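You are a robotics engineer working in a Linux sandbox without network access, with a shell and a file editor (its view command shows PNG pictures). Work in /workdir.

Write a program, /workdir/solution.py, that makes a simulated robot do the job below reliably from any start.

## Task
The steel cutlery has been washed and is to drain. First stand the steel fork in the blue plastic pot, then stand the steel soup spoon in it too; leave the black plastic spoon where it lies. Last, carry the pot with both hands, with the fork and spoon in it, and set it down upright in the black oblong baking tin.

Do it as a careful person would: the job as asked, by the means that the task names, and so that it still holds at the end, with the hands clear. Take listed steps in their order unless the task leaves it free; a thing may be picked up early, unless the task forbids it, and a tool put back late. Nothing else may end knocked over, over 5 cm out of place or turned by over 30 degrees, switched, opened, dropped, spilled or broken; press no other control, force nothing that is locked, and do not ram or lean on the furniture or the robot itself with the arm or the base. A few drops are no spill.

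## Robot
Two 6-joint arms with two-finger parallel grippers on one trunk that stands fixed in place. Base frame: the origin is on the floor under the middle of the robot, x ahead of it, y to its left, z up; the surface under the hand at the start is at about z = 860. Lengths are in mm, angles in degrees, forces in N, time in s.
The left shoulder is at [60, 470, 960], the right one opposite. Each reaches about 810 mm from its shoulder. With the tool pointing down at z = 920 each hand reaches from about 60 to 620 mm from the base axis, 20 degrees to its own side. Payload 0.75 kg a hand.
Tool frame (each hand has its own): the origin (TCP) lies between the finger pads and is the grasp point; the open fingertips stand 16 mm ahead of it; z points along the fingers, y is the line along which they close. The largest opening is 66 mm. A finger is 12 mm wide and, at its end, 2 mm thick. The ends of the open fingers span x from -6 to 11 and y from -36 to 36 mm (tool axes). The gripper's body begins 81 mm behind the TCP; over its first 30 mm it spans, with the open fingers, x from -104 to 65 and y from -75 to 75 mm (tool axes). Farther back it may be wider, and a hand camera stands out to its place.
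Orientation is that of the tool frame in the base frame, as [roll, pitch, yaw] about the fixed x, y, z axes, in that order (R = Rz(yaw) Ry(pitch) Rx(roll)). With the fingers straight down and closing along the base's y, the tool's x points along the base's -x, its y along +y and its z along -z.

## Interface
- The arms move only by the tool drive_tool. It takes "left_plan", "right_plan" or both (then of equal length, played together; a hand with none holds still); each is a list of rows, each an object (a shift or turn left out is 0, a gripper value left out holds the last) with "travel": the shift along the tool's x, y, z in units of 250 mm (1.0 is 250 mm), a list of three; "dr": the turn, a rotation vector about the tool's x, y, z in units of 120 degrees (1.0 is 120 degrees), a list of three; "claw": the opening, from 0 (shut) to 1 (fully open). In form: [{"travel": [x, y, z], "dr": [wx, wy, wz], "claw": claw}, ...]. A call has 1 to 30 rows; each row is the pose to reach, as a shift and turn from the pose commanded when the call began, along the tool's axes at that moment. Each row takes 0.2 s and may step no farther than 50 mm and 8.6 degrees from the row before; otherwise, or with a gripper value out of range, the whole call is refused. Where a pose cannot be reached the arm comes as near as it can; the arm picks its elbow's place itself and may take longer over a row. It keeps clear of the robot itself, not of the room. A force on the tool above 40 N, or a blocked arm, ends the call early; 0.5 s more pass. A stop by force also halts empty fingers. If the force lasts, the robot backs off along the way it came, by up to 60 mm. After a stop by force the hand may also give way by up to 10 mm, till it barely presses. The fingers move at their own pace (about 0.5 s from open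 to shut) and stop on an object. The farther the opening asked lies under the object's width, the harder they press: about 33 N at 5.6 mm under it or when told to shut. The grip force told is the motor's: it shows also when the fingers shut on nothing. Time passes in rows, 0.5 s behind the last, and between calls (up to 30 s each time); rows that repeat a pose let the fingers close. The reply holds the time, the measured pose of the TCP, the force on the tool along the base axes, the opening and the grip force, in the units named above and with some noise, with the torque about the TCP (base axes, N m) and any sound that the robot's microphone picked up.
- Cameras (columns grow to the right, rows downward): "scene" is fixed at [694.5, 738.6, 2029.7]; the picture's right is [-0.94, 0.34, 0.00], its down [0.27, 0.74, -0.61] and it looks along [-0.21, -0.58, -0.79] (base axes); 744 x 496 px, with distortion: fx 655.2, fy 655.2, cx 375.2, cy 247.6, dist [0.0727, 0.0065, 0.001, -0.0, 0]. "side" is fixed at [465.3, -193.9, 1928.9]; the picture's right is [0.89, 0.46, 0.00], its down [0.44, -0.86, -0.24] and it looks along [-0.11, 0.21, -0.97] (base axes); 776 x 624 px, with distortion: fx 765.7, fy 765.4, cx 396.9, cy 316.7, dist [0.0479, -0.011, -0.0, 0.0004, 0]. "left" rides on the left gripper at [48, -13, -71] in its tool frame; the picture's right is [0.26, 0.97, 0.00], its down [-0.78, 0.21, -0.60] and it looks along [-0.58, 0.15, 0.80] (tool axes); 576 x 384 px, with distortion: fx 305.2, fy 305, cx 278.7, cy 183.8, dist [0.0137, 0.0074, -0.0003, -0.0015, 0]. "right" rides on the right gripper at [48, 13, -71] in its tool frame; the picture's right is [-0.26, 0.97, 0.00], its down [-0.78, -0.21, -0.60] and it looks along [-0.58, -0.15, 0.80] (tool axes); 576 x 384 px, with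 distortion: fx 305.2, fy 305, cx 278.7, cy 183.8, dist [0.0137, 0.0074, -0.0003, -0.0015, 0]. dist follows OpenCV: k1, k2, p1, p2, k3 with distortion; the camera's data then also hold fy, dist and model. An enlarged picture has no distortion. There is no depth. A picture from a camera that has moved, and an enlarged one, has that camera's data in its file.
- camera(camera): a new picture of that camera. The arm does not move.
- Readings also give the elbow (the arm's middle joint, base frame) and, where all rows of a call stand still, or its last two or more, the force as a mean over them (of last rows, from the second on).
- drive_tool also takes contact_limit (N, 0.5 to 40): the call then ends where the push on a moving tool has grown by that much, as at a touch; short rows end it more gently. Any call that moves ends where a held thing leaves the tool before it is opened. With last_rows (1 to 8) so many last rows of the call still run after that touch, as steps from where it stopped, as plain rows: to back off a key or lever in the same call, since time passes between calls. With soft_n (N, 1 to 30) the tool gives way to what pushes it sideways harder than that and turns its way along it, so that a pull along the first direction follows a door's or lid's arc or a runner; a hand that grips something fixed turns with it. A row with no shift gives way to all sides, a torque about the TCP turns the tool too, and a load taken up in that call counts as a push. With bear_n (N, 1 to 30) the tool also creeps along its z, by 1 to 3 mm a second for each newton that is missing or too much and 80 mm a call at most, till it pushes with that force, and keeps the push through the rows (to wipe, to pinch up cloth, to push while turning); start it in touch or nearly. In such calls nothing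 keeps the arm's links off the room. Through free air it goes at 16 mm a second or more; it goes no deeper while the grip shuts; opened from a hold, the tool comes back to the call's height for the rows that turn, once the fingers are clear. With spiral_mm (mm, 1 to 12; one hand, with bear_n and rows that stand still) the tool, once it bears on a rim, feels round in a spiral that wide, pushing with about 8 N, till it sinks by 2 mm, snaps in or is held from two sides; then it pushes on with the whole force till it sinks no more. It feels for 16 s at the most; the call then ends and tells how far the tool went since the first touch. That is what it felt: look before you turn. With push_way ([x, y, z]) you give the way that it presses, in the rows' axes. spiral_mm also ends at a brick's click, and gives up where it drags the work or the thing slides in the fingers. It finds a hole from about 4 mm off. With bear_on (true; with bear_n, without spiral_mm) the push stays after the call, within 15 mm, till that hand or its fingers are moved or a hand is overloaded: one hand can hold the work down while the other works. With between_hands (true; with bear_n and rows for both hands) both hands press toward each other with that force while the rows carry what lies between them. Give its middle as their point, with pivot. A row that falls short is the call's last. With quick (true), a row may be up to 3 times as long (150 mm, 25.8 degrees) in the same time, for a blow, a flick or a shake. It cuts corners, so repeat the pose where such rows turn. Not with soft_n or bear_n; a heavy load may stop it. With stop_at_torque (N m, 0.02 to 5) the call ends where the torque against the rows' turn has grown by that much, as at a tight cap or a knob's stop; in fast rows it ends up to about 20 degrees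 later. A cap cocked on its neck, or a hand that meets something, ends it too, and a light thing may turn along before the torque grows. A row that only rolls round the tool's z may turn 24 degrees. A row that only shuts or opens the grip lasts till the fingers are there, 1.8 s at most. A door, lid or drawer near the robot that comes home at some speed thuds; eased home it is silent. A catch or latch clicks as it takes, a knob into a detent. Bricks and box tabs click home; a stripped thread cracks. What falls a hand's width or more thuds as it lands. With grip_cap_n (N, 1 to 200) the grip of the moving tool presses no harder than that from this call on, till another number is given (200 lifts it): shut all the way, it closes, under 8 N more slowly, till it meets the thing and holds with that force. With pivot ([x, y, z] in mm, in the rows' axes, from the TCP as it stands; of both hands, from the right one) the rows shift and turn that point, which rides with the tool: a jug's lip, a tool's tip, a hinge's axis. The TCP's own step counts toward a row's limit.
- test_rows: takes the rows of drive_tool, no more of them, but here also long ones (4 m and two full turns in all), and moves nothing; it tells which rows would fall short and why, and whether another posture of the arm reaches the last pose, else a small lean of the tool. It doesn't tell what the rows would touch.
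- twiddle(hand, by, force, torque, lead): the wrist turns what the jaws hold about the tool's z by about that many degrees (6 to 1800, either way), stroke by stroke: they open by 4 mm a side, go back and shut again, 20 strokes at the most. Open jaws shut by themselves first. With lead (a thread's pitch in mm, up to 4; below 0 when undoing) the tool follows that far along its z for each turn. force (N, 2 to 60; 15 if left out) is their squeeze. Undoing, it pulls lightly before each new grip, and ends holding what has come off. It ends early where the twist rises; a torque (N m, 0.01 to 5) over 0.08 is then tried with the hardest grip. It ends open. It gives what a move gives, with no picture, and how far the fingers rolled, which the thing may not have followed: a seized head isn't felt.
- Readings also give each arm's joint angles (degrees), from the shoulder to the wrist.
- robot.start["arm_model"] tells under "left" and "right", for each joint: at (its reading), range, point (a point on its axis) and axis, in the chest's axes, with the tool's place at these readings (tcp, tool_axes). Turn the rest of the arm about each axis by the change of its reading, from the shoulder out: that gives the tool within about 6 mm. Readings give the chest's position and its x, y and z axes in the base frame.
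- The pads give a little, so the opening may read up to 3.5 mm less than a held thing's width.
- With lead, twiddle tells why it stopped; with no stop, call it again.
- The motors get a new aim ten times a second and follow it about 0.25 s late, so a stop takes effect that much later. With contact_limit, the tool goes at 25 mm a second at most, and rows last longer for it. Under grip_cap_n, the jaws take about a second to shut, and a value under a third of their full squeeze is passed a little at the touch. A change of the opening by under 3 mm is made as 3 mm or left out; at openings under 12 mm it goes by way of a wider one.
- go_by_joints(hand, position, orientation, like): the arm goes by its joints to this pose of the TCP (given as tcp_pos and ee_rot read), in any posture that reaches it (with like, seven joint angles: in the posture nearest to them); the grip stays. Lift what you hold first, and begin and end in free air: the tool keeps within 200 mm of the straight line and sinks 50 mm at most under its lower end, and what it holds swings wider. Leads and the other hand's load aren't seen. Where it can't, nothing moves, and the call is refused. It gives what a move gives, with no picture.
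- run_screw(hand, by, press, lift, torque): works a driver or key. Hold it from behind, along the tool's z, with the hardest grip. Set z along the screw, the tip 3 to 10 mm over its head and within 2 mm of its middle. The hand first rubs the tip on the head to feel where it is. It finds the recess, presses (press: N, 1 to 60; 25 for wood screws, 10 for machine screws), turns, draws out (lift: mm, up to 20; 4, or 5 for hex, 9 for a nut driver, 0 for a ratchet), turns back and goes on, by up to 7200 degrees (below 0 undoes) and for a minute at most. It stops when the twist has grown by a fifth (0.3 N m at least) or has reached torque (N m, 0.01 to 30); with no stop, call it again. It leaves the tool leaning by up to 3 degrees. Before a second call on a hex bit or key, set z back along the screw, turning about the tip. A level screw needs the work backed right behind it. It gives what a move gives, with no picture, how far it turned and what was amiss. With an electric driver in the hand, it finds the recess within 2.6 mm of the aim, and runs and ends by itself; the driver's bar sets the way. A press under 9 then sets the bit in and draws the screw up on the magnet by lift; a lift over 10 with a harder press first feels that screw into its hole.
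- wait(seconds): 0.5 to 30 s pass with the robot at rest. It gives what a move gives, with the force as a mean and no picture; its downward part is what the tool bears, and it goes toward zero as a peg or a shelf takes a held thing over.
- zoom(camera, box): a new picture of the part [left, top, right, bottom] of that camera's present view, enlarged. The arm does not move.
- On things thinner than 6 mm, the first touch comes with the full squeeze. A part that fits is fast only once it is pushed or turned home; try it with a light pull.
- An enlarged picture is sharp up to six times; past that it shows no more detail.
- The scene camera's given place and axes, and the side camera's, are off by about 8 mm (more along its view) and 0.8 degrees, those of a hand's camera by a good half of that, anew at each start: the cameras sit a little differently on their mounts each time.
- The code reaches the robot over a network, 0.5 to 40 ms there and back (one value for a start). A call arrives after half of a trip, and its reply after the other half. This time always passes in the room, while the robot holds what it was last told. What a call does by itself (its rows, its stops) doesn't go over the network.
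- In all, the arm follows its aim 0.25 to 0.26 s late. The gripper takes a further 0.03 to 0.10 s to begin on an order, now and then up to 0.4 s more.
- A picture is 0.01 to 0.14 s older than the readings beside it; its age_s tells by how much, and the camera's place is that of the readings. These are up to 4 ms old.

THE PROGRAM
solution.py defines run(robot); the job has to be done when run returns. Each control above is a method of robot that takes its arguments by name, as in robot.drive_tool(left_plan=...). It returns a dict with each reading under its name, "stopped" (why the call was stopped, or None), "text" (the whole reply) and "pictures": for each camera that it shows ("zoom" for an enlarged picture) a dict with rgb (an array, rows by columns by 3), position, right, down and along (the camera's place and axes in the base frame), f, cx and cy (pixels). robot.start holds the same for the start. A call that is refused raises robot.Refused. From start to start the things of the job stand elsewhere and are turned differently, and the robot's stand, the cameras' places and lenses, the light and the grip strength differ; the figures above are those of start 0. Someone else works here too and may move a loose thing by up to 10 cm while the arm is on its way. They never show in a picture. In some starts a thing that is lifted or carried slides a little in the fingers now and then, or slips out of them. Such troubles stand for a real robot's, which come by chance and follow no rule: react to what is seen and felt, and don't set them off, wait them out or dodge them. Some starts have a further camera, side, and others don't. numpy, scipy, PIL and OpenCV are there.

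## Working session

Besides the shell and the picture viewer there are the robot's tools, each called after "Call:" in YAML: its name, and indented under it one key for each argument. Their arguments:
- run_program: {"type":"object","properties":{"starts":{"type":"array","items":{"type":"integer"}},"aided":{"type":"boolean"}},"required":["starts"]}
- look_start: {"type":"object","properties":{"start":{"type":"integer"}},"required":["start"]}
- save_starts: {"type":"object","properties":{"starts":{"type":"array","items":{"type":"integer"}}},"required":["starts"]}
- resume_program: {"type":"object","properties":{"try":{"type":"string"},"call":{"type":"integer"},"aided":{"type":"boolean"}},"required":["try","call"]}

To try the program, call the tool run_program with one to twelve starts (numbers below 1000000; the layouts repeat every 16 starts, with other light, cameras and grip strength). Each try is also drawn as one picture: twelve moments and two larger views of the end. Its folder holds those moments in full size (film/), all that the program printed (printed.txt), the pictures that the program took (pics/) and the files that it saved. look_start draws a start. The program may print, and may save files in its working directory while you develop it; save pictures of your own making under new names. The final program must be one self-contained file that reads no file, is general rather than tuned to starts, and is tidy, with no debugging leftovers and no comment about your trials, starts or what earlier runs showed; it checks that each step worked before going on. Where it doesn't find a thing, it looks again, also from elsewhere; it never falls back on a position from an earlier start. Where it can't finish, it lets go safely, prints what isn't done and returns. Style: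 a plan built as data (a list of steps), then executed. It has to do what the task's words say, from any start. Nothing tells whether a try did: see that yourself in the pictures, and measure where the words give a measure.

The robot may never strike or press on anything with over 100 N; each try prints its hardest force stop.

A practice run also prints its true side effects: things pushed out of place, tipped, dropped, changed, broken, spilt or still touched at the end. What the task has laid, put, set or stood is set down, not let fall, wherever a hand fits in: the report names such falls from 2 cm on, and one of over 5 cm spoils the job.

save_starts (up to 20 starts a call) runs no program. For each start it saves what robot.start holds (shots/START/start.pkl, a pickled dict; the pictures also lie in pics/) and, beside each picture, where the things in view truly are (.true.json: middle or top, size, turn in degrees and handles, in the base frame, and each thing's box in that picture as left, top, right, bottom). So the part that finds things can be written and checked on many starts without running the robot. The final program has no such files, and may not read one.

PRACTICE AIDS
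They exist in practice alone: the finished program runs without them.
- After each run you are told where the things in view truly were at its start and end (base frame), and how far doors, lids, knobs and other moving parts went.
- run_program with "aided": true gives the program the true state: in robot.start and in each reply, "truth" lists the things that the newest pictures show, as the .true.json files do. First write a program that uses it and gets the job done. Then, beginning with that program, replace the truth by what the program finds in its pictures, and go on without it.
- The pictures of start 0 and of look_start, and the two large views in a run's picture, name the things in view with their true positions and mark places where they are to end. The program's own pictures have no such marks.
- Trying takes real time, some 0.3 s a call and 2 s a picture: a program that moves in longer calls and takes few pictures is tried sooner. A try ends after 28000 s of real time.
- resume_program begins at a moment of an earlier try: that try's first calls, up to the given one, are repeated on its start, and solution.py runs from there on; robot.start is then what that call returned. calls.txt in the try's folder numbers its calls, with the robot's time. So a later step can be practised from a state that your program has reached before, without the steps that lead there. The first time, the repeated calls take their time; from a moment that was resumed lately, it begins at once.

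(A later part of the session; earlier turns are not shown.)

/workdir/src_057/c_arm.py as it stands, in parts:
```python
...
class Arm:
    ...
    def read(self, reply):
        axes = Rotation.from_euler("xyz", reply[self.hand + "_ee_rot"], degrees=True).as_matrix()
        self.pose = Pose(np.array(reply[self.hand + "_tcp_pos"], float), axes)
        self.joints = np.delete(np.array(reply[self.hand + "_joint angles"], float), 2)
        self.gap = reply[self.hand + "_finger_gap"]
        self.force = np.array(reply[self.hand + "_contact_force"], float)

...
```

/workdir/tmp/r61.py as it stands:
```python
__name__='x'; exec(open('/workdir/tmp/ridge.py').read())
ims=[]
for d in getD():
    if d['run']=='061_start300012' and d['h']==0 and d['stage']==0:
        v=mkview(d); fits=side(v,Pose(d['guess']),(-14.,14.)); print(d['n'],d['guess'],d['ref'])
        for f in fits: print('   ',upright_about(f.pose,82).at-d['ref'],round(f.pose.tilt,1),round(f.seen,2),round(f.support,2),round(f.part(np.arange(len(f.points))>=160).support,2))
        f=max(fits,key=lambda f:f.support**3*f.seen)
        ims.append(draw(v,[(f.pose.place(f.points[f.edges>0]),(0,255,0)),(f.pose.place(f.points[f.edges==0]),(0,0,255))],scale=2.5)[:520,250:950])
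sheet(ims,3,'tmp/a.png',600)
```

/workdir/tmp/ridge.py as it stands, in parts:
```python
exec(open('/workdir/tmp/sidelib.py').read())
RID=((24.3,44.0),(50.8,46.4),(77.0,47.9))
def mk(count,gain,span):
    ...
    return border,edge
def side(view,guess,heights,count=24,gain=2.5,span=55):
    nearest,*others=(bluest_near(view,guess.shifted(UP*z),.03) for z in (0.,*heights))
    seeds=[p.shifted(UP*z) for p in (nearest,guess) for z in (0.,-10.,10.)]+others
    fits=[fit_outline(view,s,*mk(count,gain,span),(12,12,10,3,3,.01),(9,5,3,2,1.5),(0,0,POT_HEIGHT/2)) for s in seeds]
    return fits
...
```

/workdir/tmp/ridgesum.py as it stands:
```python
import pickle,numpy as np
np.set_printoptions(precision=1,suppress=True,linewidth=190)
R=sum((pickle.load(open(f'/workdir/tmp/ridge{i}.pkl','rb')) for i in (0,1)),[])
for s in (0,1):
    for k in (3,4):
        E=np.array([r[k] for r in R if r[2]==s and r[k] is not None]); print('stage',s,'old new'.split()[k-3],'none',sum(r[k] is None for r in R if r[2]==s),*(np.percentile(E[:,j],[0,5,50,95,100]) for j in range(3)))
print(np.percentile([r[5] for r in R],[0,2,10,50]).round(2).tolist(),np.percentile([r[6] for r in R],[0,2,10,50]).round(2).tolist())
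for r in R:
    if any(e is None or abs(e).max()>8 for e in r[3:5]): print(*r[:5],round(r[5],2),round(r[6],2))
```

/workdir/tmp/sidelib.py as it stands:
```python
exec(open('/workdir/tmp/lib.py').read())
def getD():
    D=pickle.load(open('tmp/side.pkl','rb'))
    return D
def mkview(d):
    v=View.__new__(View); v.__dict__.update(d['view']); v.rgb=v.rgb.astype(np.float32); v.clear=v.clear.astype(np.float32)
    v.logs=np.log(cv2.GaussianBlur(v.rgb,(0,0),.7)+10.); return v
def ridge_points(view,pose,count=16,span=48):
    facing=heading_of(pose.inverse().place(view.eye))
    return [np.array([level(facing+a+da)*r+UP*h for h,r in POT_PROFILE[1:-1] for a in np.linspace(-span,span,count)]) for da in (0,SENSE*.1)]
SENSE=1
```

View /workdir/tmp/a.png

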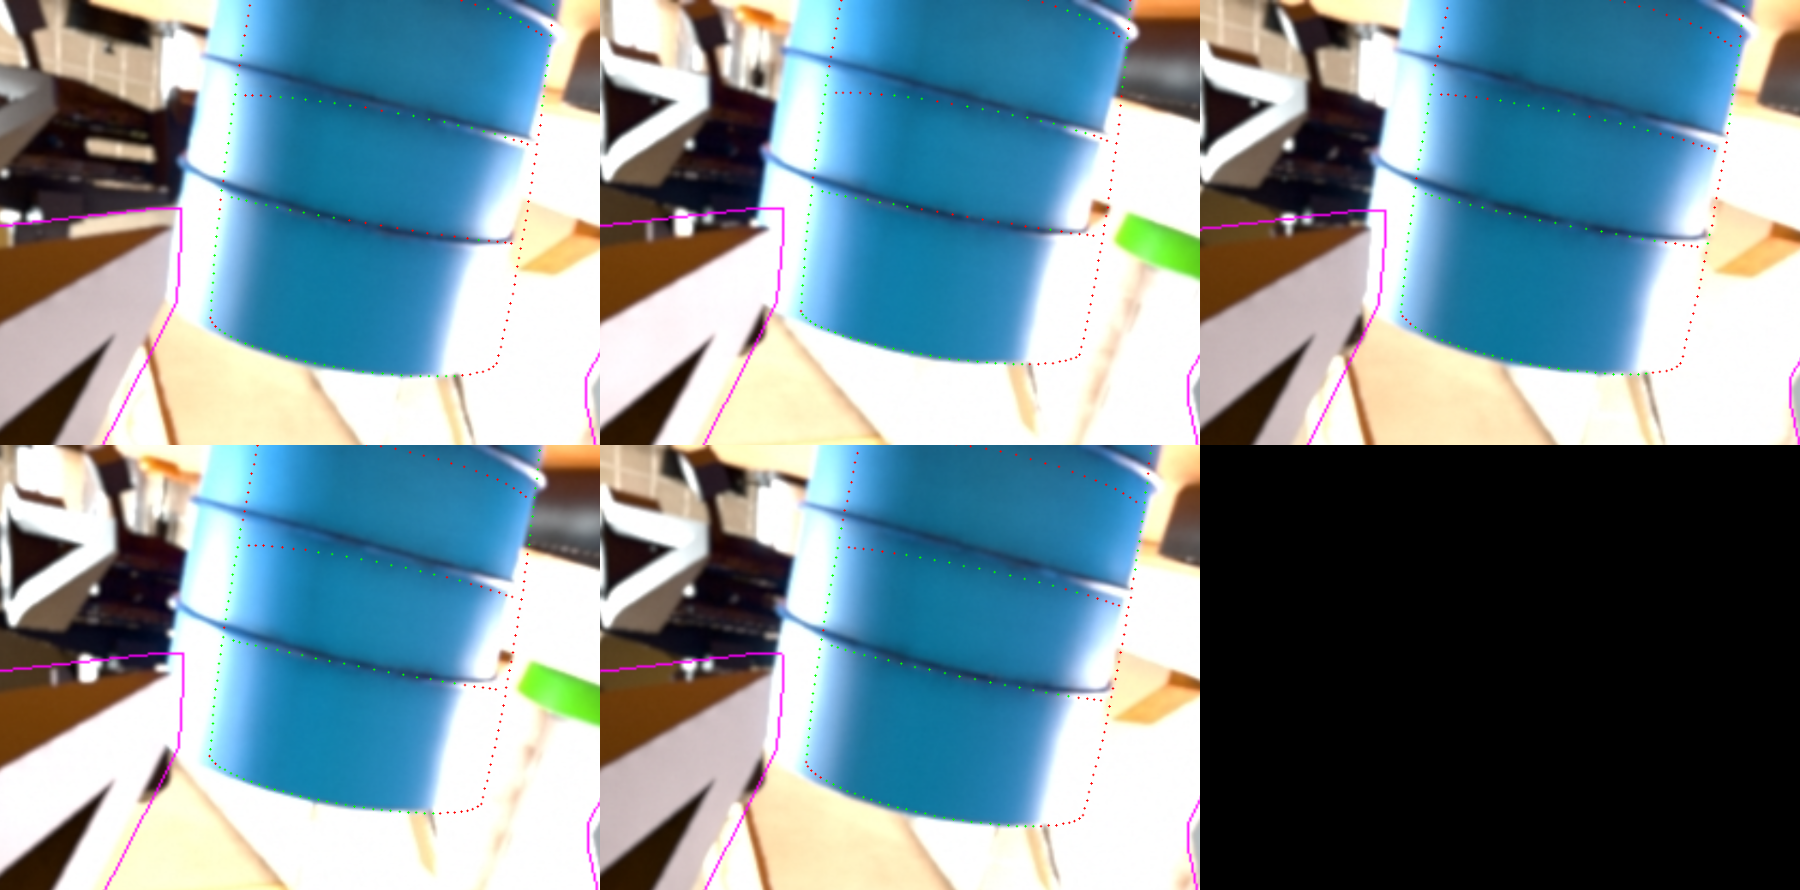

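```bash
cd /workdir && python3 - <<'E'
s=open('tmp/ridge.py').read()
s=s.replace('RID=((24.3,44.0),(50.8,46.4),(77.0,47.9))','RID=((27.0,44.0),(53.5,46.4),(79.5,47.9))')
s=s.replace('''def side(view,guess,heights,count=24,gain=2.5,span=55):
''','''def unglared(view):
    red,_,blue=np.moveaxis(view.rgb,-1,0)
    pale=((blue>190)&(red>100)&(blue>red+8)).astype(np.uint8)
    pale=cv2.dilate(cv2.morphologyEx(pale,cv2.MORPH_OPEN,np.ones((4,4),np.uint8)),np.ones((5,5),np.uint8))
    t=copy(view); t.clear=view.clear*(1-pale); return t
def side(view,guess,heights,count=24,gain=2.5,span=55):
    view=unglared(view)
''').replace('for p in (nearest,guess)','for p in (nearest,)')
open('tmp/ridge.py','w').write(s)
E
(OMP_NUM_THREADS=1 python3 tmp/ridge.py 0 & OMP_NUM_THREADS=1 python3 tmp/ridge.py 1; wait); python3 tmp/ridgesum.py; sed -i 's/ims.append(draw(v,/ims.append(draw(unglared(v),/' tmp/r61.py; python3 tmp/r61.py
```

```text
stage 0 old none 2 [-5.  -2.6  0.8  4.9 57.1] [-10.   -4.9   0.2   4.6   8.7] [-8.8 -6.7 -0.6  2.5 21.2]
stage 0 new none 0 [-9.9 -2.5  0.7  2.8  9.2] [-10.9  -5.5  -0.5   4.2   7.9] [-10.6  -8.2  -2.5   0.8   2.2]
stage 1 old none 2 [-3.9 -0.5  0.8  2.2  3.6] [-4.3 -1.6  0.1  2.   2.4] [-2.6 -1.8  0.   0.9  1.3]
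stage 1 new none 0 [-2.8 -1.3  0.2  1.9  4.1] [-4.5 -2.3 -0.3  1.7  2.4] [-3.  -2.7 -1.2 -0.   0.8]
[0.63, 0.72, 0.87, 0.93] [0.73, 0.81, 0.94, 1.0]
051_start104 245 0 [20.5  4.7  2.7] [ 0.5  0.7 -3.6] 0.93 1.0
052_start115 211 0 [-5.  -7.3 -7.8] [-4.7 -7.8 -9.2] 0.96 1.0
053_start131 144 0 [ -3.6 -10.   -6.2] [ -3.1 -10.4  -8.6] 0.93 1.0
054_start139 160 0 [26.7  6.8  4. ] [-9.9 -0.6 -5.4] 0.89 1.0
055_start147 154 0 [ 0.3 -8.8 -5.3] [ -2.7 -10.3  -7.8] 0.9 1.0
057_start163 253 0 [-1.3 -9.6 -6.6] [ -5.1 -10.9 -10.2] 0.94 1.0
057_start168 169 0 [21.2  8.7  3.3] [-5.3 -1.9 -5.6] 0.8 0.94
061_start300012 240 0 [57.1  3.4 21.2] [ 0.3 -2.1 -3.4] 0.66 1.0
061_start300012 219 0 None [ 2.2  0.4 -2.1] 0.77 0.97
061_start300012 178 0 None [ 1.9  0.8 -2.1] 0.77 1.0
051_start103 150 0 [-0.9  0.1 -7. ] [-1.3  0.3 -8.3] 0.96 1.0
052_start119 152 0 [-0.9 -0.9 -8.8] [-1.6 -0.9 -9.7] 0.97 1.0
053_start135 214 0 [-2.6 -0.  -8.1] [ -2.2   0.1 -10. ] 1.0 1.0
053_start135 173 0 [-2.6  0.4 -7.9] [ -2.5   0.2 -10.2] 1.0 1.0
054_start135 160 0 [-1.7  0.3 -8.1] [ -1.7   0.3 -10.6] 0.96 1.0
054_start139 161 0 [ 8.8  7.9 -1.3] [ 9.2  7.9 -2.8] 0.91 1.0
055_start151 173 0 [ 0.3  0.3 -8.6] [-1.   0.3 -8.1] 0.88 1.0
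057_start167 164 0 [-1.7  0.7 -7.3] [-1.2  0.9 -8.2] 0.99 1.0
061_start300012 196 0 [22.9  7.2  7.1] [ 0.6 -2.  -2.8] 0.7 0.97
061_start300012 201 1 None [-2.2 -0.6 -1.6] 0.63 0.82
061_start300012 153 0 [25.7  7.9  6.9] [ 0.7 -1.7 -2.8] 0.69 0.97
061_start300012 158 1 None [-1.7 -0.6 -1.7] 0.65 0.83
240 [388.4 173.1 859.9] [382.9 167.2 862.3]
    [-1.9 -1.  -3.4] 1.9 0.38 0.66 1.0
    [ 14.5 -21.3  -2.4] 1.8 0.38 0.38 0.54
    [-0.6 -1.3 -2.7] 1.6 0.34 0.68 1.0
    [ 10.8 -19.1 -25.4] 4.7 0.26 0.45 0.71
    [ 3.1 -4.2  1.5] 3.8 0.39 0.56 0.67
219 [388.  179.9 859.8] [382.9 167.2 862.3]
    [-1.7 -1.4 -3.8] 2.7 0.34 0.72 0.93
    [-1.6 -1.3 -3.8] 2.8 0.34 0.73 0.97
    [-1.8 -1.5 -3.6] 2.6 0.33 0.74 0.93
    [ -0.2  -3.  -22.8] 5.2 0.28 0.46 0.85
    [ 1.5 -1.7 -2.1] 1.1 0.31 0.77 0.97
196 [386.9 174.2 859.9] [381.9 168.2 862.3]
    [-2.6 -0.8 -3.6] 2.5 0.37 0.67 0.96
    [-4.5  5.2 -6.3] 2.9 0.41 0.16 0.0
    [-2.2 -0.9 -3.4] 2.3 0.36 0.69 1.0
    [ 11.4 -20.3 -25.5] 5.2 0.27 0.52 0.79
    [-1.7 -1.2 -2.8] 1.5 0.35 0.7 0.97
178 [387.  181.2 859.8] [381.9 168.2 862.3]
    [-1.3 -0.9 -3.7] 2.5 0.34 0.76 1.0
    [-2.6  2.1 -7.9] 1.5 0.37 0.16 0.0
    [ 1.1 -1.2 -2.3] 1.2 0.32 0.77 1.0
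    [ -1.3  -0.8 -22.8] 3.4 0.3 0.37 0.65
    [ 1.7 -1.3 -2.1] 1.2 0.33 0.77 1.0
153 [384.3 176.9 859.9] [378.9 171.2 862.3]
    [-1.4 -1.3 -2.8] 1.6 0.39 0.69 0.97
    [-0.9 -1.5 -2.7] 1.6 0.39 0.69 0.97
    [-1.  -1.3 -2.6] 1.4 0.39 0.68 0.97
    [ 11.1 -19.4 -26.6] 4.9 0.3 0.49 0.7
    [-1.  -1.3 -2.6] 1.5 0.39 0.68 0.94
```

View /workdir/tmp/a.png

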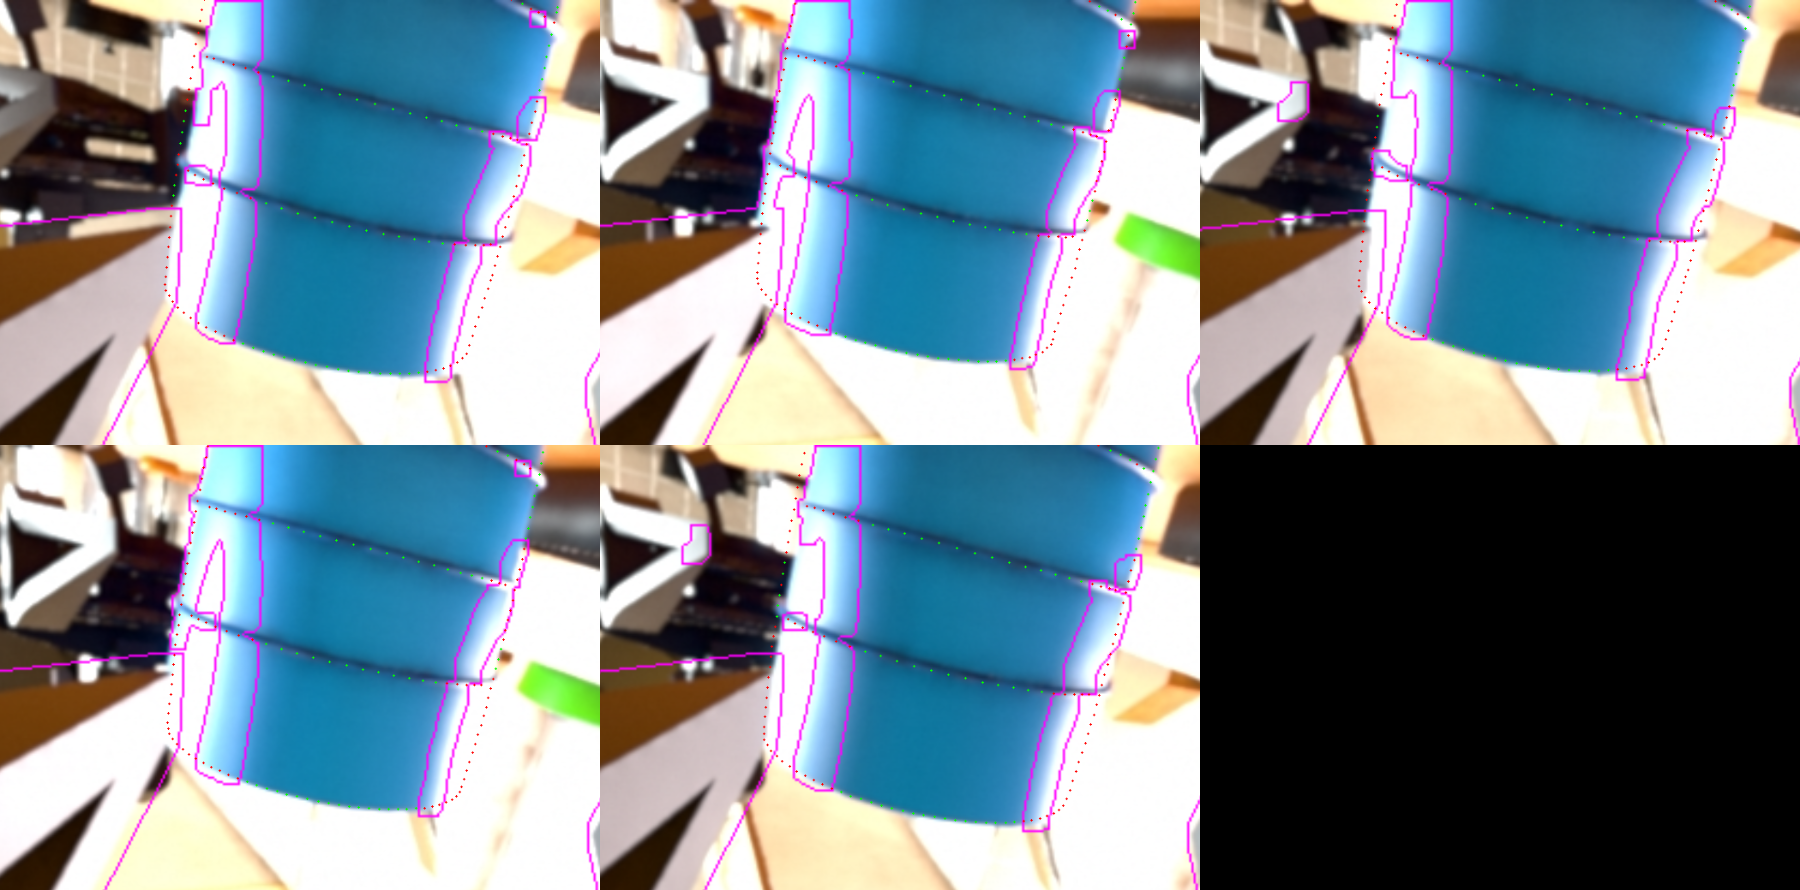

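```bash
cd /workdir && cat build.sh && wc -l src/* && cat src/a_head.py src/b_vision.py
```

```text
#!/bin/bash
cd /workdir
if [ "$1" = final ]; then cat src/a_head.py src/b_vision.py src/c_arm.py src/d_job.py > solution.py
else cat src/a_head.py src/b_vision.py src/c_arm.py src/d_job.py src/z_dev.py > solution.py; fi
python3 -m py_compile solution.py && wc -l solution.py
  142 src/a_head.py
  441 src/b_vision.py
  348 src/c_arm.py
  928 src/d_job.py
   82 src/z_dev.py
   20 src/z_inj.py
   27 src/z_inj2.py
 1988 total
"""Stand the steel fork and the steel soup spoon in the blue pot, then carry the pot
with both hands into the baking tin.

The fixed cameras tell roughly where things are.  Every touch is then aimed with the
hand's own camera, because only that shares the errors of the arm's readings.
Lengths are in mm, angles in degrees, forces in N.
"""
from collections import Counter
from copy import copy
from dataclasses import dataclass, field, replace
from itertools import compress, product
from typing import Callable

import cv2
import numpy as np
from scipy.fft import irfft2, rfft2
from scipy.optimize import least_squares
from scipy.spatial import cKDTree
from scipy.spatial.transform import Rotation

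COUNTER_Z = 860.0
WORK_AREA = (150.0, 780.0, -480.0, 520.0)      # x from, x to, y from, y to
PIECE_AREA = (90.0, *WORK_AREA[1:])            # a handle may jut out over the counter's edge
HANDS = ("left", "right")
UP = np.array([0.0, 0.0, 1.0])

PIECE_LENGTH = 190.0
PIECE_TOP = 5.0                                # a lying handle's upper face over the counter
POT_HEIGHT = 115.0
POT_FLOOR = 7.0
POT_PROFILE = ((0.0, 39.8), (23.0, 43.0), (46.0, 45.3), (69.0, 46.8), (92.0, 47.7), (115.0, 47.5))
POT_RADIUS = 48.0
TIN_HALF = np.array([147.5, 117.5])
TIN_HEIGHT = 35.0
FINGERTIP = 16.0                               # ahead of the TCP
FULL_GAP = 66.0


class Setback(Exception):
    """A step did not work out as planned; it may be tried again."""


# ---------------------------------------------------------------- geometry

def turn(*rotvec):
    return Rotation.from_rotvec(np.radians(rotvec)).as_matrix()


def turn_of(matrix):
    return np.degrees(Rotation.from_matrix(matrix).as_rotvec())


def level(heading):
    """The level unit vector with this heading."""
    return np.array([np.cos(np.radians(heading)), np.sin(np.radians(heading)), 0.0])


def heading_of(vector):
    return float(np.degrees(np.arctan2(vector[1], vector[0])))


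def wrapped(angle):
    return (angle + 180.0) % 360.0 - 180.0


def norm(vector, axis=-1):
    return np.linalg.norm(vector, axis=axis)


@dataclass
class Pose:
    at: np.ndarray
    axes: np.ndarray = field(default_factory=lambda: np.eye(3))

    def place(self, points):
        return np.asarray(points, float) @ self.axes.T + self.at

    def then(self, other):
        return Pose(self.place(other.at), self.axes @ other.axes)

    def inverse(self):
        return Pose(-self.at @ self.axes, self.axes.T)

    def shifted(self, shift):
        return Pose(self.at + shift, self.axes)

    def toward(self, other, share):
        swing = turn(*turn_of(other.axes @ self.axes.T) * share)
        return Pose(self.at + (other.at - self.at) * share, swing @ self.axes)

    @property
    def heading(self):
        return heading_of(self.axes[:, 0])

    @property
    def tilt(self):
        return float(np.degrees(np.arccos(np.clip(self.axes[2, 2], -1.0, 1.0))))


def on_counter(x, y, heading=0.0, height=0.0):
    return Pose(np.array([x, y, COUNTER_Z + height]), turn(0, 0, heading))


def ring(radius, height, count=36):
    angles = np.linspace(0, 2 * np.pi, count, endpoint=False)
    return np.stack([radius * np.cos(angles), radius * np.sin(angles), np.full(count, height)], 1)


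def rounded_box(half, corner, height):
    circle = ring(corner, height, 24) @ turn(0, 0, 7.5).T
    return circle + np.sign(circle) * [*(half - corner), 0.0]


def mirrored(side):
    """A closed flat outline, anticlockwise, from the half of it that has y > 0."""
    side = np.asarray(side, float)
    return np.pad(np.vstack([side * [1, -1], side[::-1]]), ((0, 0), (0, 1)))


def bowl(middle, length, width):
    angles = np.radians(np.linspace(168, 6, 14))
    return list(zip(middle + length * np.cos(angles), width * np.sin(angles)))


# A piece of cutlery has its origin at the end of its handle and its x toward its head.
NECK = 134.0
HANDLE = [(0, 5.0), (2.5, 7.3), (38, 7.3), (NECK, 3.2)]
OUTLINES = {
    "fork": mirrored(HANDLE + [(150.5, 12.3), (159, 12.3), (190, 11.3)]),
    "spoon": mirrored(HANDLE + bowl(162, 28, 19.2)),
}
PIECE_PARTS = {kind: (points[points[:, 0] <= NECK], points[points[:, 0] >= NECK]) for kind, points in OUTLINES.items()}
# The pot and the tin have their origin in the middle of their foot.
POT_BODY = np.vstack([ring(radius, height) for height, radius in POT_PROFILE])
TIN_BODY = np.vstack([rounded_box(TIN_HALF, 25.0, TIN_HEIGHT), rounded_box(TIN_HALF - 4, 21.0, 2.0)])
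# Sections through a finger, from its tip back: x from, x to, y from and y to (both beyond the pad), z.
FINGER_SECTIONS = ((-2.2, 8.4, 0.0, 0.2, 16.0), (-12.5, 14.4, 2.7, 13.6, -14.0), (-27.0, 23.0, 6.4, 32.0, -55.0))


def finger_body(side, gap):
    return np.array([(x, side * (0.518 * gap + y), z) for *spans, z in FINGER_SECTIONS
                     for x in spans[:2] for y in spans[2:]])

# ---------------------------------------------------------------- vision

class View:
    """A picture together with the geometry of its camera."""

    def __init__(self, picture):
        self.rgb = np.asarray(picture["rgb"], np.float32)
        self.eye = np.array(picture["position"], float)
        self.axes = np.array([picture["right"], picture["down"], picture["along"]], float)
        self.focal = np.array([picture["f"], picture.get("fy", picture["f"])], float)
        self.middle = np.array([picture["cx"], picture["cy"]], float)
        self.dist = np.array(picture.get("dist", np.zeros(5)), float)
        self.clear = np.ones(self.rgb.shape[:2], np.float32)
        self.logs = np.log(cv2.GaussianBlur(self.rgb, (0, 0), 0.7) + 10.0)

    def project(self, points):
        local = (np.asarray(points, float) - self.eye) @ self.axes.T
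        flat = np.clip(local[..., :2] / np.maximum(local[..., 2:], 1.0), -4.0, 4.0)
        x, y = flat[..., 0], flat[..., 1]
        k1, k2, p1, p2, k3 = self.dist
        r2 = np.minimum(x * x + y * y, 2.0)
        gain = 1 + r2 * (k1 + r2 * (k2 + r2 * k3))
        bent = np.stack([x * gain + 2 * p1 * x * y + p2 * (r2 + 2 * x * x),
                         y * gain + 2 * p2 * x * y + p1 * (r2 + 2 * y * y)], -1)
        return bent * self.focal + self.middle

    def at_height(self, pixel, z):
        """Where the ray of a pixel meets the level plane at z."""
        flat = cv2.undistortPoints(np.array([[(pixel - self.middle) / self.focal]]), np.eye(3), self.dist)
        ray = np.append(flat.ravel(), 1.0) @ self.axes
        return self.eye + ray * (z - self.eye[2]) / ray[2]

    def scale_at(self, point):
        """Pixels to a millimetre at this point."""
        return self.focal[0] / max((point - self.eye) @ self.axes[2], 30.0)

    def silhouette(self, points):
        mask = np.zeros(self.clear.shape, np.uint8)
        cv2.fillConvexPoly(mask, cv2.convexHull(np.round(self.project(points)).astype(np.int32)), 1)
        return mask

    def hide(self, points, margin):
        """Leave out of account what a convex body covers, and so many pixels round it."""
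        size = 2 * int(margin) + 1
        self.clear[cv2.dilate(self.silhouette(points), np.ones((size, size), np.uint8)) > 0] = 0.0

    def without(self, bodies, margin):
        twin = copy(self)
        twin.clear = self.clear.copy()
        for points in bodies:
            twin.hide(points, margin)
        return twin

    def masked_like(self, other):
        twin = copy(self)
        twin.clear = self.clear * other.clear
        return twin


def sample(image, pixels):
    pixels = np.asarray(pixels, np.float32)
    return cv2.remap(image, pixels[..., 0], pixels[..., 1], cv2.INTER_LINEAR)


def is_blue(rgb):
    red, green, blue = np.moveaxis(rgb, -1, 0)
    return (blue > 1.45 * red + 12) & (green > 0.3 * blue) & (blue > 0.95 * green) & (blue > 40)


def is_orange(rgb):
    red, green, blue = np.moveaxis(rgb, -1, 0)
    return (red > 70) & (green < 0.84 * red) & (green > 0.42 * red) & (blue < 0.88 * green)


# How much an edge looks like that of a thing, from the logarithms of the colours on its two sides.

def pot_edge(inside, outside):
    step = inside - outside
    bluer = (step[..., 2] - step[..., 0]) * (outside[..., 2] - outside[..., 0] < 0.45)
    brighter = step[..., 2] * (outside[..., 2] < 4.35) * (inside[..., 2] - inside[..., 0] > 0.7)
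    return np.maximum(bluer, brighter).clip(0.0) * (inside[..., 2] > inside[..., 0] - 0.05)


def dark_edge(inside, outside):
    return np.clip(outside.max(-1) - inside.max(-1), 0.0, None) * (inside.max(-1) < 4.95)


def steel_edge(inside, outside):
    step = inside - outside
    paler = (step[..., 1] - step[..., 0]) * (outside[..., 0] > 4.2)
    on_orange = (outside[..., 0] - outside[..., 1] > 0.14) & (outside[..., 0] > 4.4)
    return np.maximum(4.0 * paler, 0.4 * norm(step) * ~on_orange)


def any_edge(inside, outside):
    return 1.5 * norm(inside - outside)


def border_points(view, pose, corners, count):
    """Points spread along a closed outline, in the thing's axes, each with a second one a little on."""
    ends = np.roll(corners, -1, 0)
    lengths = np.sqrt(norm(view.project(pose.place(ends)) - view.project(pose.place(corners)))
                      * norm(ends - corners)) + 1e-9
    reached = np.cumsum(lengths)
    marks = (np.arange(count) + 0.5) / count * reached[-1]
    edge = np.searchsorted(reached, marks)
    along = (ends - corners)[edge]
    points = ends[edge] - along * ((reached[edge] - marks) / lengths[edge])[:, None]
    return points, points + along / (norm(along)[:, None] + 1e-9) * 0.1


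def body_border(body, count=160):
    def border(view, pose):
        hull = cv2.convexHull(view.project(pose.place(body)).astype(np.float32), returnPoints=False)
        return border_points(view, pose, body[hull.ravel()], count)
    return border


def piece_border(kind):
    def border(view, pose):
        corners = OUTLINES[kind]
        if (view.eye - pose.at) @ pose.axes[:, 2] > 0:
            corners = corners[::-1]
        return border_points(view, pose, corners, 220)
    return border


def edge_profiles(view, pose, border, edge, reach):
    """The strength of the edge at each pixel step across a thing's border."""
    points, onward = border(view, pose)
    pixels = view.project(pose.place(points))
    along = view.project(pose.place(onward)) - pixels
    outward = along[:, ::-1] * [1, -1] / (norm(along)[:, None] + 1e-9)
    steps = np.arange(-reach - 2, reach + 3)
    lines = pixels[:, None] + steps[:, None] * outward[:, None]
    colours, clear = sample(view.logs, lines), sample(view.clear, lines) > 0.99
    strength = edge(colours[:, :-4], colours[:, 4:]) + edge(colours[:, 1:-3], colours[:, 3:-1])
    clear = clear[:, :-4] & clear[:, 4:]
    return points, pixels, outward, strength * clear, clear[:, reach]


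@dataclass
class Fit:
    pose: Pose
    points: np.ndarray   # along the border, in the thing's axes
    clear: np.ndarray    # whether each is in clear view
    edges: np.ndarray    # how strong an edge the picture has there; 0 for none

    @property
    def seen(self):
        return self.clear.sum() / max(len(self.clear), 1)

    @property
    def support(self):
        return np.count_nonzero(self.edges[self.clear]) / max(self.clear.sum(), 1)

    @property
    def contrast(self):
        return self.edges[self.clear].clip(0.0, 2.5).sum() / max(self.clear.sum(), 1)

    def part(self, chosen):
        return Fit(self.pose, self.points[chosen], self.clear[chosen], self.edges[chosen])

    def good(self, seen=0.35, support=0.6):
        return self.seen >= seen and self.support >= support


def best_of(fits, **least):
    """The pose of the best supported fit that is good, or None."""
    fit = max((fit for fit in fits if fit.good(**least)), key=lambda fit: fit.support ** 3 * fit.seen, default=None)
    return fit and fit.pose


def fit_outline(view, guess, border, edge, spread, reaches, pivot=(0.0, 0.0, 0.0)):
    """Fit a thing's border to the edges in a picture.

    spread: how far it may be from the guess, along and about its own axes at the pivot.
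    reaches: how far to seek the edges in each round, in mm.
    """
    spread, pivot = np.array(spread, float), np.array(pivot, float)

    def posed(change):
        swing = turn(*change[3:] * spread[3:])
        return guess.then(Pose(pivot + change[:3] * spread[:3] - swing @ pivot, swing))

    change = np.zeros(6)
    scale = view.scale_at(guess.place(pivot))
    for reach_mm in reaches:
        reach = max(int(round(reach_mm * scale)), 3)
        points, pixels, outward, strength, clear = edge_profiles(view, posed(change), border, edge, reach)
        steps = np.arange(-reach, reach + 1)
        best = np.argmax(strength / (1 + (steps / reach) ** 2), 1)
        edges = strength[np.arange(len(best)), best]
        found = edges > 0.3
        if found.sum() < 12:
            return Fit(guess, points, clear, 0.0 * edges)
        weights = strength[found] ** 2 * (np.abs(np.arange(len(steps)) - best[found, None]) <= 1)
        targets = pixels[found] + outward[found] * (weights @ steps / weights.sum(1))[:, None]

        def misses(change):
            gaps = view.project(posed(change).place(points[found])) - targets
            return (gaps * outward[found]).sum(1)

        def costs(change, slack=max(reach / 4, 1.0)):
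            miss = misses(change) / slack
            return np.append(0.8 * np.sign(miss) * np.sqrt(np.log1p(miss * miss)), change)

        change = least_squares(costs, change, max_nfev=15).x
    met = found.copy()
    met[found] = np.abs(misses(change)) < max(1.6, 0.9 * scale)
    return Fit(posed(change), points, clear, edges * met)


class Overhead:
    """What a view shows of a level plane, as a map with x down its rows and y along its columns."""

    def __init__(self, view, area, height, pitch):
        self.corner, self.pitch, self.height = np.array(area[::2]), pitch, height
        x, y = np.meshgrid(np.arange(*area[:2], pitch), np.arange(*area[2:], pitch), indexing="ij")
        pixels = view.project(np.stack([x, y, np.full_like(x, COUNTER_Z + height)], -1))
        self.rgb = sample(cv2.GaussianBlur(view.rgb, (0, 0), 0.7), pixels)
        self.clear = (sample(view.clear, pixels) > 0.99) & ~is_blue(self.rgb)

    def classes(self):
        """Maps of what is steel and of what is black: 1 where it is, -1 where it isn't, 0 where unknown.
        Steel is paler than the counter, and brighter than a dark ground."""
        logs = np.log(self.rgb + 8.0)
        tones = np.dstack([logs[..., 1] - logs[..., 0], logs[..., 1]])
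        bare = counter = is_orange(self.rgb) & self.clear
        if counter.sum() < 100:
            return np.zeros(bare.shape, np.float32), np.zeros(bare.shape, np.float32)
        for width in (25.0, 12.0, 8.0):
            weight = bare.astype(np.float32)[..., None]
            total = cv2.GaussianBlur(np.dstack([tones * weight, weight]), (0, 0), width / self.pitch)
            usual = (total[..., :2] + 1e-3 * np.median(tones[counter], 0)) / (total[..., 2:] + 1e-3)
            paler, brighter = np.moveaxis(tones - usual, -1, 0)
            bare = counter & (paler < 0.04)
        dark = np.clip((-0.62 - brighter) / 0.25, 0.0, 1.0)
        around = np.log(cv2.medianBlur(self.rgb[..., 1].astype(np.uint8), 2 * int(24 / self.pitch) + 1) + 8.0)
        on_dark = around < np.median(tones[counter, 1]) - 0.4
        steel = np.where(on_dark, (tones[..., 1] - around - 0.2) / 0.2, (paler - 0.03) / 0.05).clip(0, 1) * (1 - dark)
        return tuple(((2 * share - 1) * self.clear).astype(np.float32) for share in (steel, dark))

    def room_at(self, points):
        """How far the bare counter reaches round each point."""
        bare = (is_orange(self.rgb) & (np.maximum(*self.classes()) < 0)).astype(np.uint8)
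        room = cv2.distanceTransform(cv2.morphologyEx(bare, cv2.MORPH_CLOSE, np.ones((3, 3))), cv2.DIST_L2, 3)
        return self.pitch * sample(room, (np.array(points)[..., :2] - self.corner)[..., ::-1] / self.pitch)

    def search(self, evidence, outline, band, headings, keep=3):
        """The best places of a flat outline: evidence in a band within it and none in a band around."""
        middle = (outline.max(0) + outline.min(0)) / 2
        half = int((norm(outline - middle).max() + band) / self.pitch) + 2
        shape = [cv2.getOptimalDFTSize(size + half + 1) for size in np.maximum(evidence.shape, half)]
        spectrum = rfft2(evidence, shape)
        best = np.full(evidence.shape, -1.0, np.float32)
        best_heading = np.zeros(evidence.shape, np.float32)
        for heading in headings:
            corners = ((outline - middle) @ turn(0, 0, heading).T)[:, 1::-1] / self.pitch + half
            inside = np.zeros((2 * half + 1,) * 2, np.uint8)
            cv2.fillPoly(inside, [np.round(corners * 16).astype(np.int32)], 1, shift=4)
            within, around = (part * (cv2.distanceTransform(part, cv2.DIST_L2, 3) * self.pitch < band)
                              for part in (inside, 1 - inside))
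            kernel = (within / within.sum() - around / around.sum()).astype(np.float32) / 2
            score = irfft2(spectrum * rfft2(kernel[::-1, ::-1], shape), shape)
            score = score[half:half + best.shape[0], half:half + best.shape[1]]
            best_heading[score > best] = heading
            best = np.maximum(best, score)
        places = []
        for _ in range(keep):
            cell = np.unravel_index(best.argmax(), best.shape)
            centre = on_counter(*self.corner + np.array(cell) * self.pitch, best_heading[cell], self.height)
            places.append((float(best[cell]), centre.then(Pose(-middle * [1, 1, 0]))))
            cv2.circle(best, (int(cell[1]), int(cell[0])), int(45 / self.pitch), -1.0, -1)
        return places


def area_round(point, half):
    return point[0] - half, point[0] + half, point[1] - half, point[1] + half


def middle_of(piece):
    return piece.place([PIECE_LENGTH / 2, 0, 0])


def reversed_piece(piece):
    return piece.then(Pose(np.array([PIECE_LENGTH, 0.0, 0.0]), turn(0, 0, 180)))


def spot_pot(view):
    """Roughly where the pot stands: the blue patch over the counter that is nearest to its size."""
    mask = cv2.morphologyEx((is_blue(view.rgb) * view.clear).astype(np.uint8), cv2.MORPH_CLOSE,
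                            np.ones((7, 7), np.uint8))
    _, _, stats, centres = cv2.connectedComponentsWithStats(mask)
    places = []
    for size, centre in zip(stats[1:, cv2.CC_STAT_AREA], centres[1:]):
        x, y, _ = view.at_height(centre, COUNTER_Z + 0.58 * POT_HEIGHT)
        if size > 80 and WORK_AREA[0] < x < WORK_AREA[1] and WORK_AREA[2] < y < WORK_AREA[3]:
            pot = on_counter(x, y)
            share = size / max((view.silhouette(pot.place(POT_BODY)) * view.clear).sum(), 1)
            places.append((min(share, 1 / share), pot))
    share, pot = max(places, key=lambda place: place[0], default=(0.0, None))
    return pot if share > 0.3 else None


def fit_pot(view, guess, spread=(30, 30, 0.3, 0.1, 0.1, 0.01), reaches=(20, 12, 6, 3, 2)):
    return fit_outline(view, guess, body_border(POT_BODY), pot_edge, spread, reaches, (0, 0, POT_HEIGHT / 2))


def find_pot(view, support):
    """The pot, if it stands upright."""
    guess = spot_pot(view)
    return guess and best_of([fit_pot(view, guess)], seen=0.4, support=support)


def blueness(view, pots):
    """For each pose of the pot, by how many pixels the blue outweighs the rest within its outline."""
    worth = (2.0 * is_blue(view.rgb) - 1.0) * view.clear
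    return np.array([worth[view.silhouette(pot.place(POT_BODY)) > 0].sum() for pot in pots])


def bluest_near(view, guess, stiffness):
    """The pot, shifted level so that its outline takes in the most blue; each square mm of shift costs some pixels."""
    best = np.zeros(3)
    for pitch in (14.0, 5.0, 2.0):
        shifts = best + pitch * np.array(list(product(range(-3, 4), range(-3, 4), [0])))
        best = shifts[np.argmax(blueness(view, map(guess.shifted, shifts)) - stiffness * norm(shifts) ** 2)]
    return guess.shifted(best)


def pot_near(view, guess, heights=()):
    """The pot as a hand camera shows it near a guess, though the fingers hide much of it; or None.
    From the side, a wrong height passes for a wrong distance, so there other heights are to be tried too."""
    nearest, *others = (bluest_near(view, guess.shifted(UP * z), 0.03) for z in (0.0, *heights))
    seeds = [nearest.shifted(UP * z) for z in (0.0, -10.0, 10.0)] + others
    fits = [fit_pot(view, seed, (12, 12, 10, 3, 3, 0.01), (9, 5, 3, 2, 1.5)) for seed in seeds]
    return best_of(fits, seen=0.15, support=0.6)


def pot_by_rim(view, guess):
    """The pot from the bit of it that a hand sees from just over its mouth; the guess if no blue shows."""
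    pot = bluest_near(view, guess, 0.5)
    return pot if blueness(view, [pot])[0] > 50.0 else guess


def pot_mismatch(view, pot):
    """The share of the pixels in and just around a pot's expected outline that gainsay it."""
    inner, outer, near = (view.silhouette(pot.place(POT_BODY * [scale, scale, 1.0])) * view.clear > 0
                          for scale in (0.72, 1.28, 2.0))
    warm = view.rgb[..., 0] > view.rgb[..., 2] + 25
    wrong = (inner & warm).sum() + (near & ~outer & is_blue(view.rgb)).sum()
    return wrong / (inner.sum() + 400.0)


def new_over_rim(before, after, pot):
    """The area that has changed between two views of a fixed camera, where handles stand out of the pot."""
    crown = after.silhouette(pot.place(np.vstack([ring(POT_RADIUS, POT_HEIGHT), ring(85.0, 180.0)])))
    changed = (np.abs(after.logs - before.logs).max(-1) > 0.25).astype(np.uint8)
    changed = cv2.morphologyEx(changed, cv2.MORPH_OPEN, np.ones((2, 2), np.uint8))
    return (changed * crown * before.clear * after.clear).sum() / after.scale_at(pot.place(UP * POT_HEIGHT)) ** 2


def grounded(view, pose, height=0.0):
    """A fitted pose brought back to the counter, from which a camera's error along its view has taken it."""
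    x, y, _ = view.at_height(view.project(pose.at), COUNTER_Z + height)
    return on_counter(x, y, pose.heading, height)


def fit_tin(view, guess, reaches=(14, 8, 4, 3)):
    fit = fit_outline(view, guess, body_border(TIN_BODY, 240), dark_edge, (20, 20, 4, 0.5, 0.5, 6), reaches)
    return replace(fit, pose=grounded(view, fit.pose))


def find_tin(view):
    """The tin, by its black rim on the counter."""
    overhead = Overhead(view, (WORK_AREA[0], WORK_AREA[1] + 80, *WORK_AREA[2:]), 0.7 * TIN_HEIGHT, 3.0)
    bright = overhead.rgb.max(-1)
    counter = is_orange(overhead.rgb) & (bright > 0.6 * np.percentile(bright, 80))
    evidence = np.where(counter, -1.0, bright < 0.45 * np.percentile(bright, 80)) * overhead.clear
    places = overhead.search(evidence.astype(np.float32), rounded_box(TIN_HALF, 25.0, 0.0), 14.0, range(0, 180, 3))
    fits = [fit_tin(view, on_counter(tin.at[0] + x, tin.at[1] + y, tin.heading)) for score, tin in places
            for x, y in product((0, -18, 18), repeat=2) if score > max(0.2, 0.7 * places[0][0])]
    fit = max((fit for fit in fits if fit.good(0.35, 0.7)), key=lambda fit: fit.contrast, default=None)
    return fit and fit.pose


def piece_places(view, kind, area, pitch=1.5):
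    """The places that look most like this piece of steel cutlery, best first."""
    overhead = Overhead(view, area, PIECE_TOP, pitch)
    places = overhead.search(overhead.classes()[0], OUTLINES[kind], 9.0, range(0, 360, 3), keep=6)
    return [piece for score, piece in places if score > 0.25]


def fit_piece(view, kind, guess, spread=(15, 15, 6, 2, 2, 8), reaches=(8, 4, 2, 1.5, 1.5), pivot=(60, 0, 0)):
    return fit_outline(view, guess, piece_border(kind), steel_edge, spread, reaches, pivot)


def is_steel(view, piece):
    """Whether a piece's handle is too bright, against the counter beside it, to be of black plastic."""
    pixels = view.project(piece.place([np.linspace([8, y, 0], [110, y, 0], 30) for y in (0, -15, 15)]))
    clear = (sample(view.clear, pixels) > 0.99).all(0)
    middle, *sides = sample(view.logs, pixels)[:, clear, :2].mean(-1)
    return clear.sum() >= 8 and np.median(middle - np.mean(sides, 0)) > -0.68


def recognise(view, kind, guess, rivals, lead=0.04):
    """Fit a piece near the guess, either way round; None unless it fits well, and by this lead over its rivals."""
    def fitted(name):
        fits = [fit_piece(view, name, pose.then(Pose(np.array([x, 0.0, 0.0]))))
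                for pose, x in product((guess, reversed_piece(guess)), (0.0, -10.0, 10.0))]
        return max(fits, key=lambda fit: fit.support)

    fit = fitted(kind)
    handle, end = (fit.part(fit.points[:, 0] < length) for length in (NECK, 3.0))
    plain = fit.good(0.5, 0.77) and handle.good(0.5, 0.9) and (end.seen < 0.5 or end.support > 0.5)
    if plain and is_steel(view, fit.pose) and all(fitted(rival).support < fit.support - lead for rival in rivals):
        return fit.pose
    return None


def clutter_beside(view, piece):
    """Points of other things that lie beside a piece's handle, in the piece's axes."""
    overhead = Overhead(view, area_round(piece.place([50, 0, 0]), 90.0), PIECE_TOP, 1.5)
    covered = cv2.morphologyEx((np.maximum(*overhead.classes()) > 0).astype(np.uint8), cv2.MORPH_OPEN,
                               np.ones((3, 3), np.uint8))
    points = overhead.corner + np.argwhere(covered) * overhead.pitch
    points = (points - piece.at[:2]) @ turn(0, 0, piece.heading)[:2, :2]
    return points[np.abs(points[:, 1]) > 12.0]


def fit_fingers(view, tool, gap):
    """Where the tool is by the look of its fingertips."""
    def border(view, pose):
        parts = [body_border(finger_body(side, gap)[:8], 240)(view, pose) for side in (-1, 1)]
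        points, onward = (np.vstack(part) for part in zip(*parts))
        return points[points[:, 2] > -10], onward[points[:, 2] > -10]

    fits = [fit_outline(view, tool.then(Pose(np.array([x, 0.0, z]))), border, dark_edge, (6, 4, 7, 0.3, 0.3, 0.4),
                        (8, 4, 2, 1, 1), (0, 0, FINGERTIP)) for x, z in ((0, 0), *product((-4, 4), (-7, 7)))]
    return max(fits, key=lambda fit: fit.support)
```

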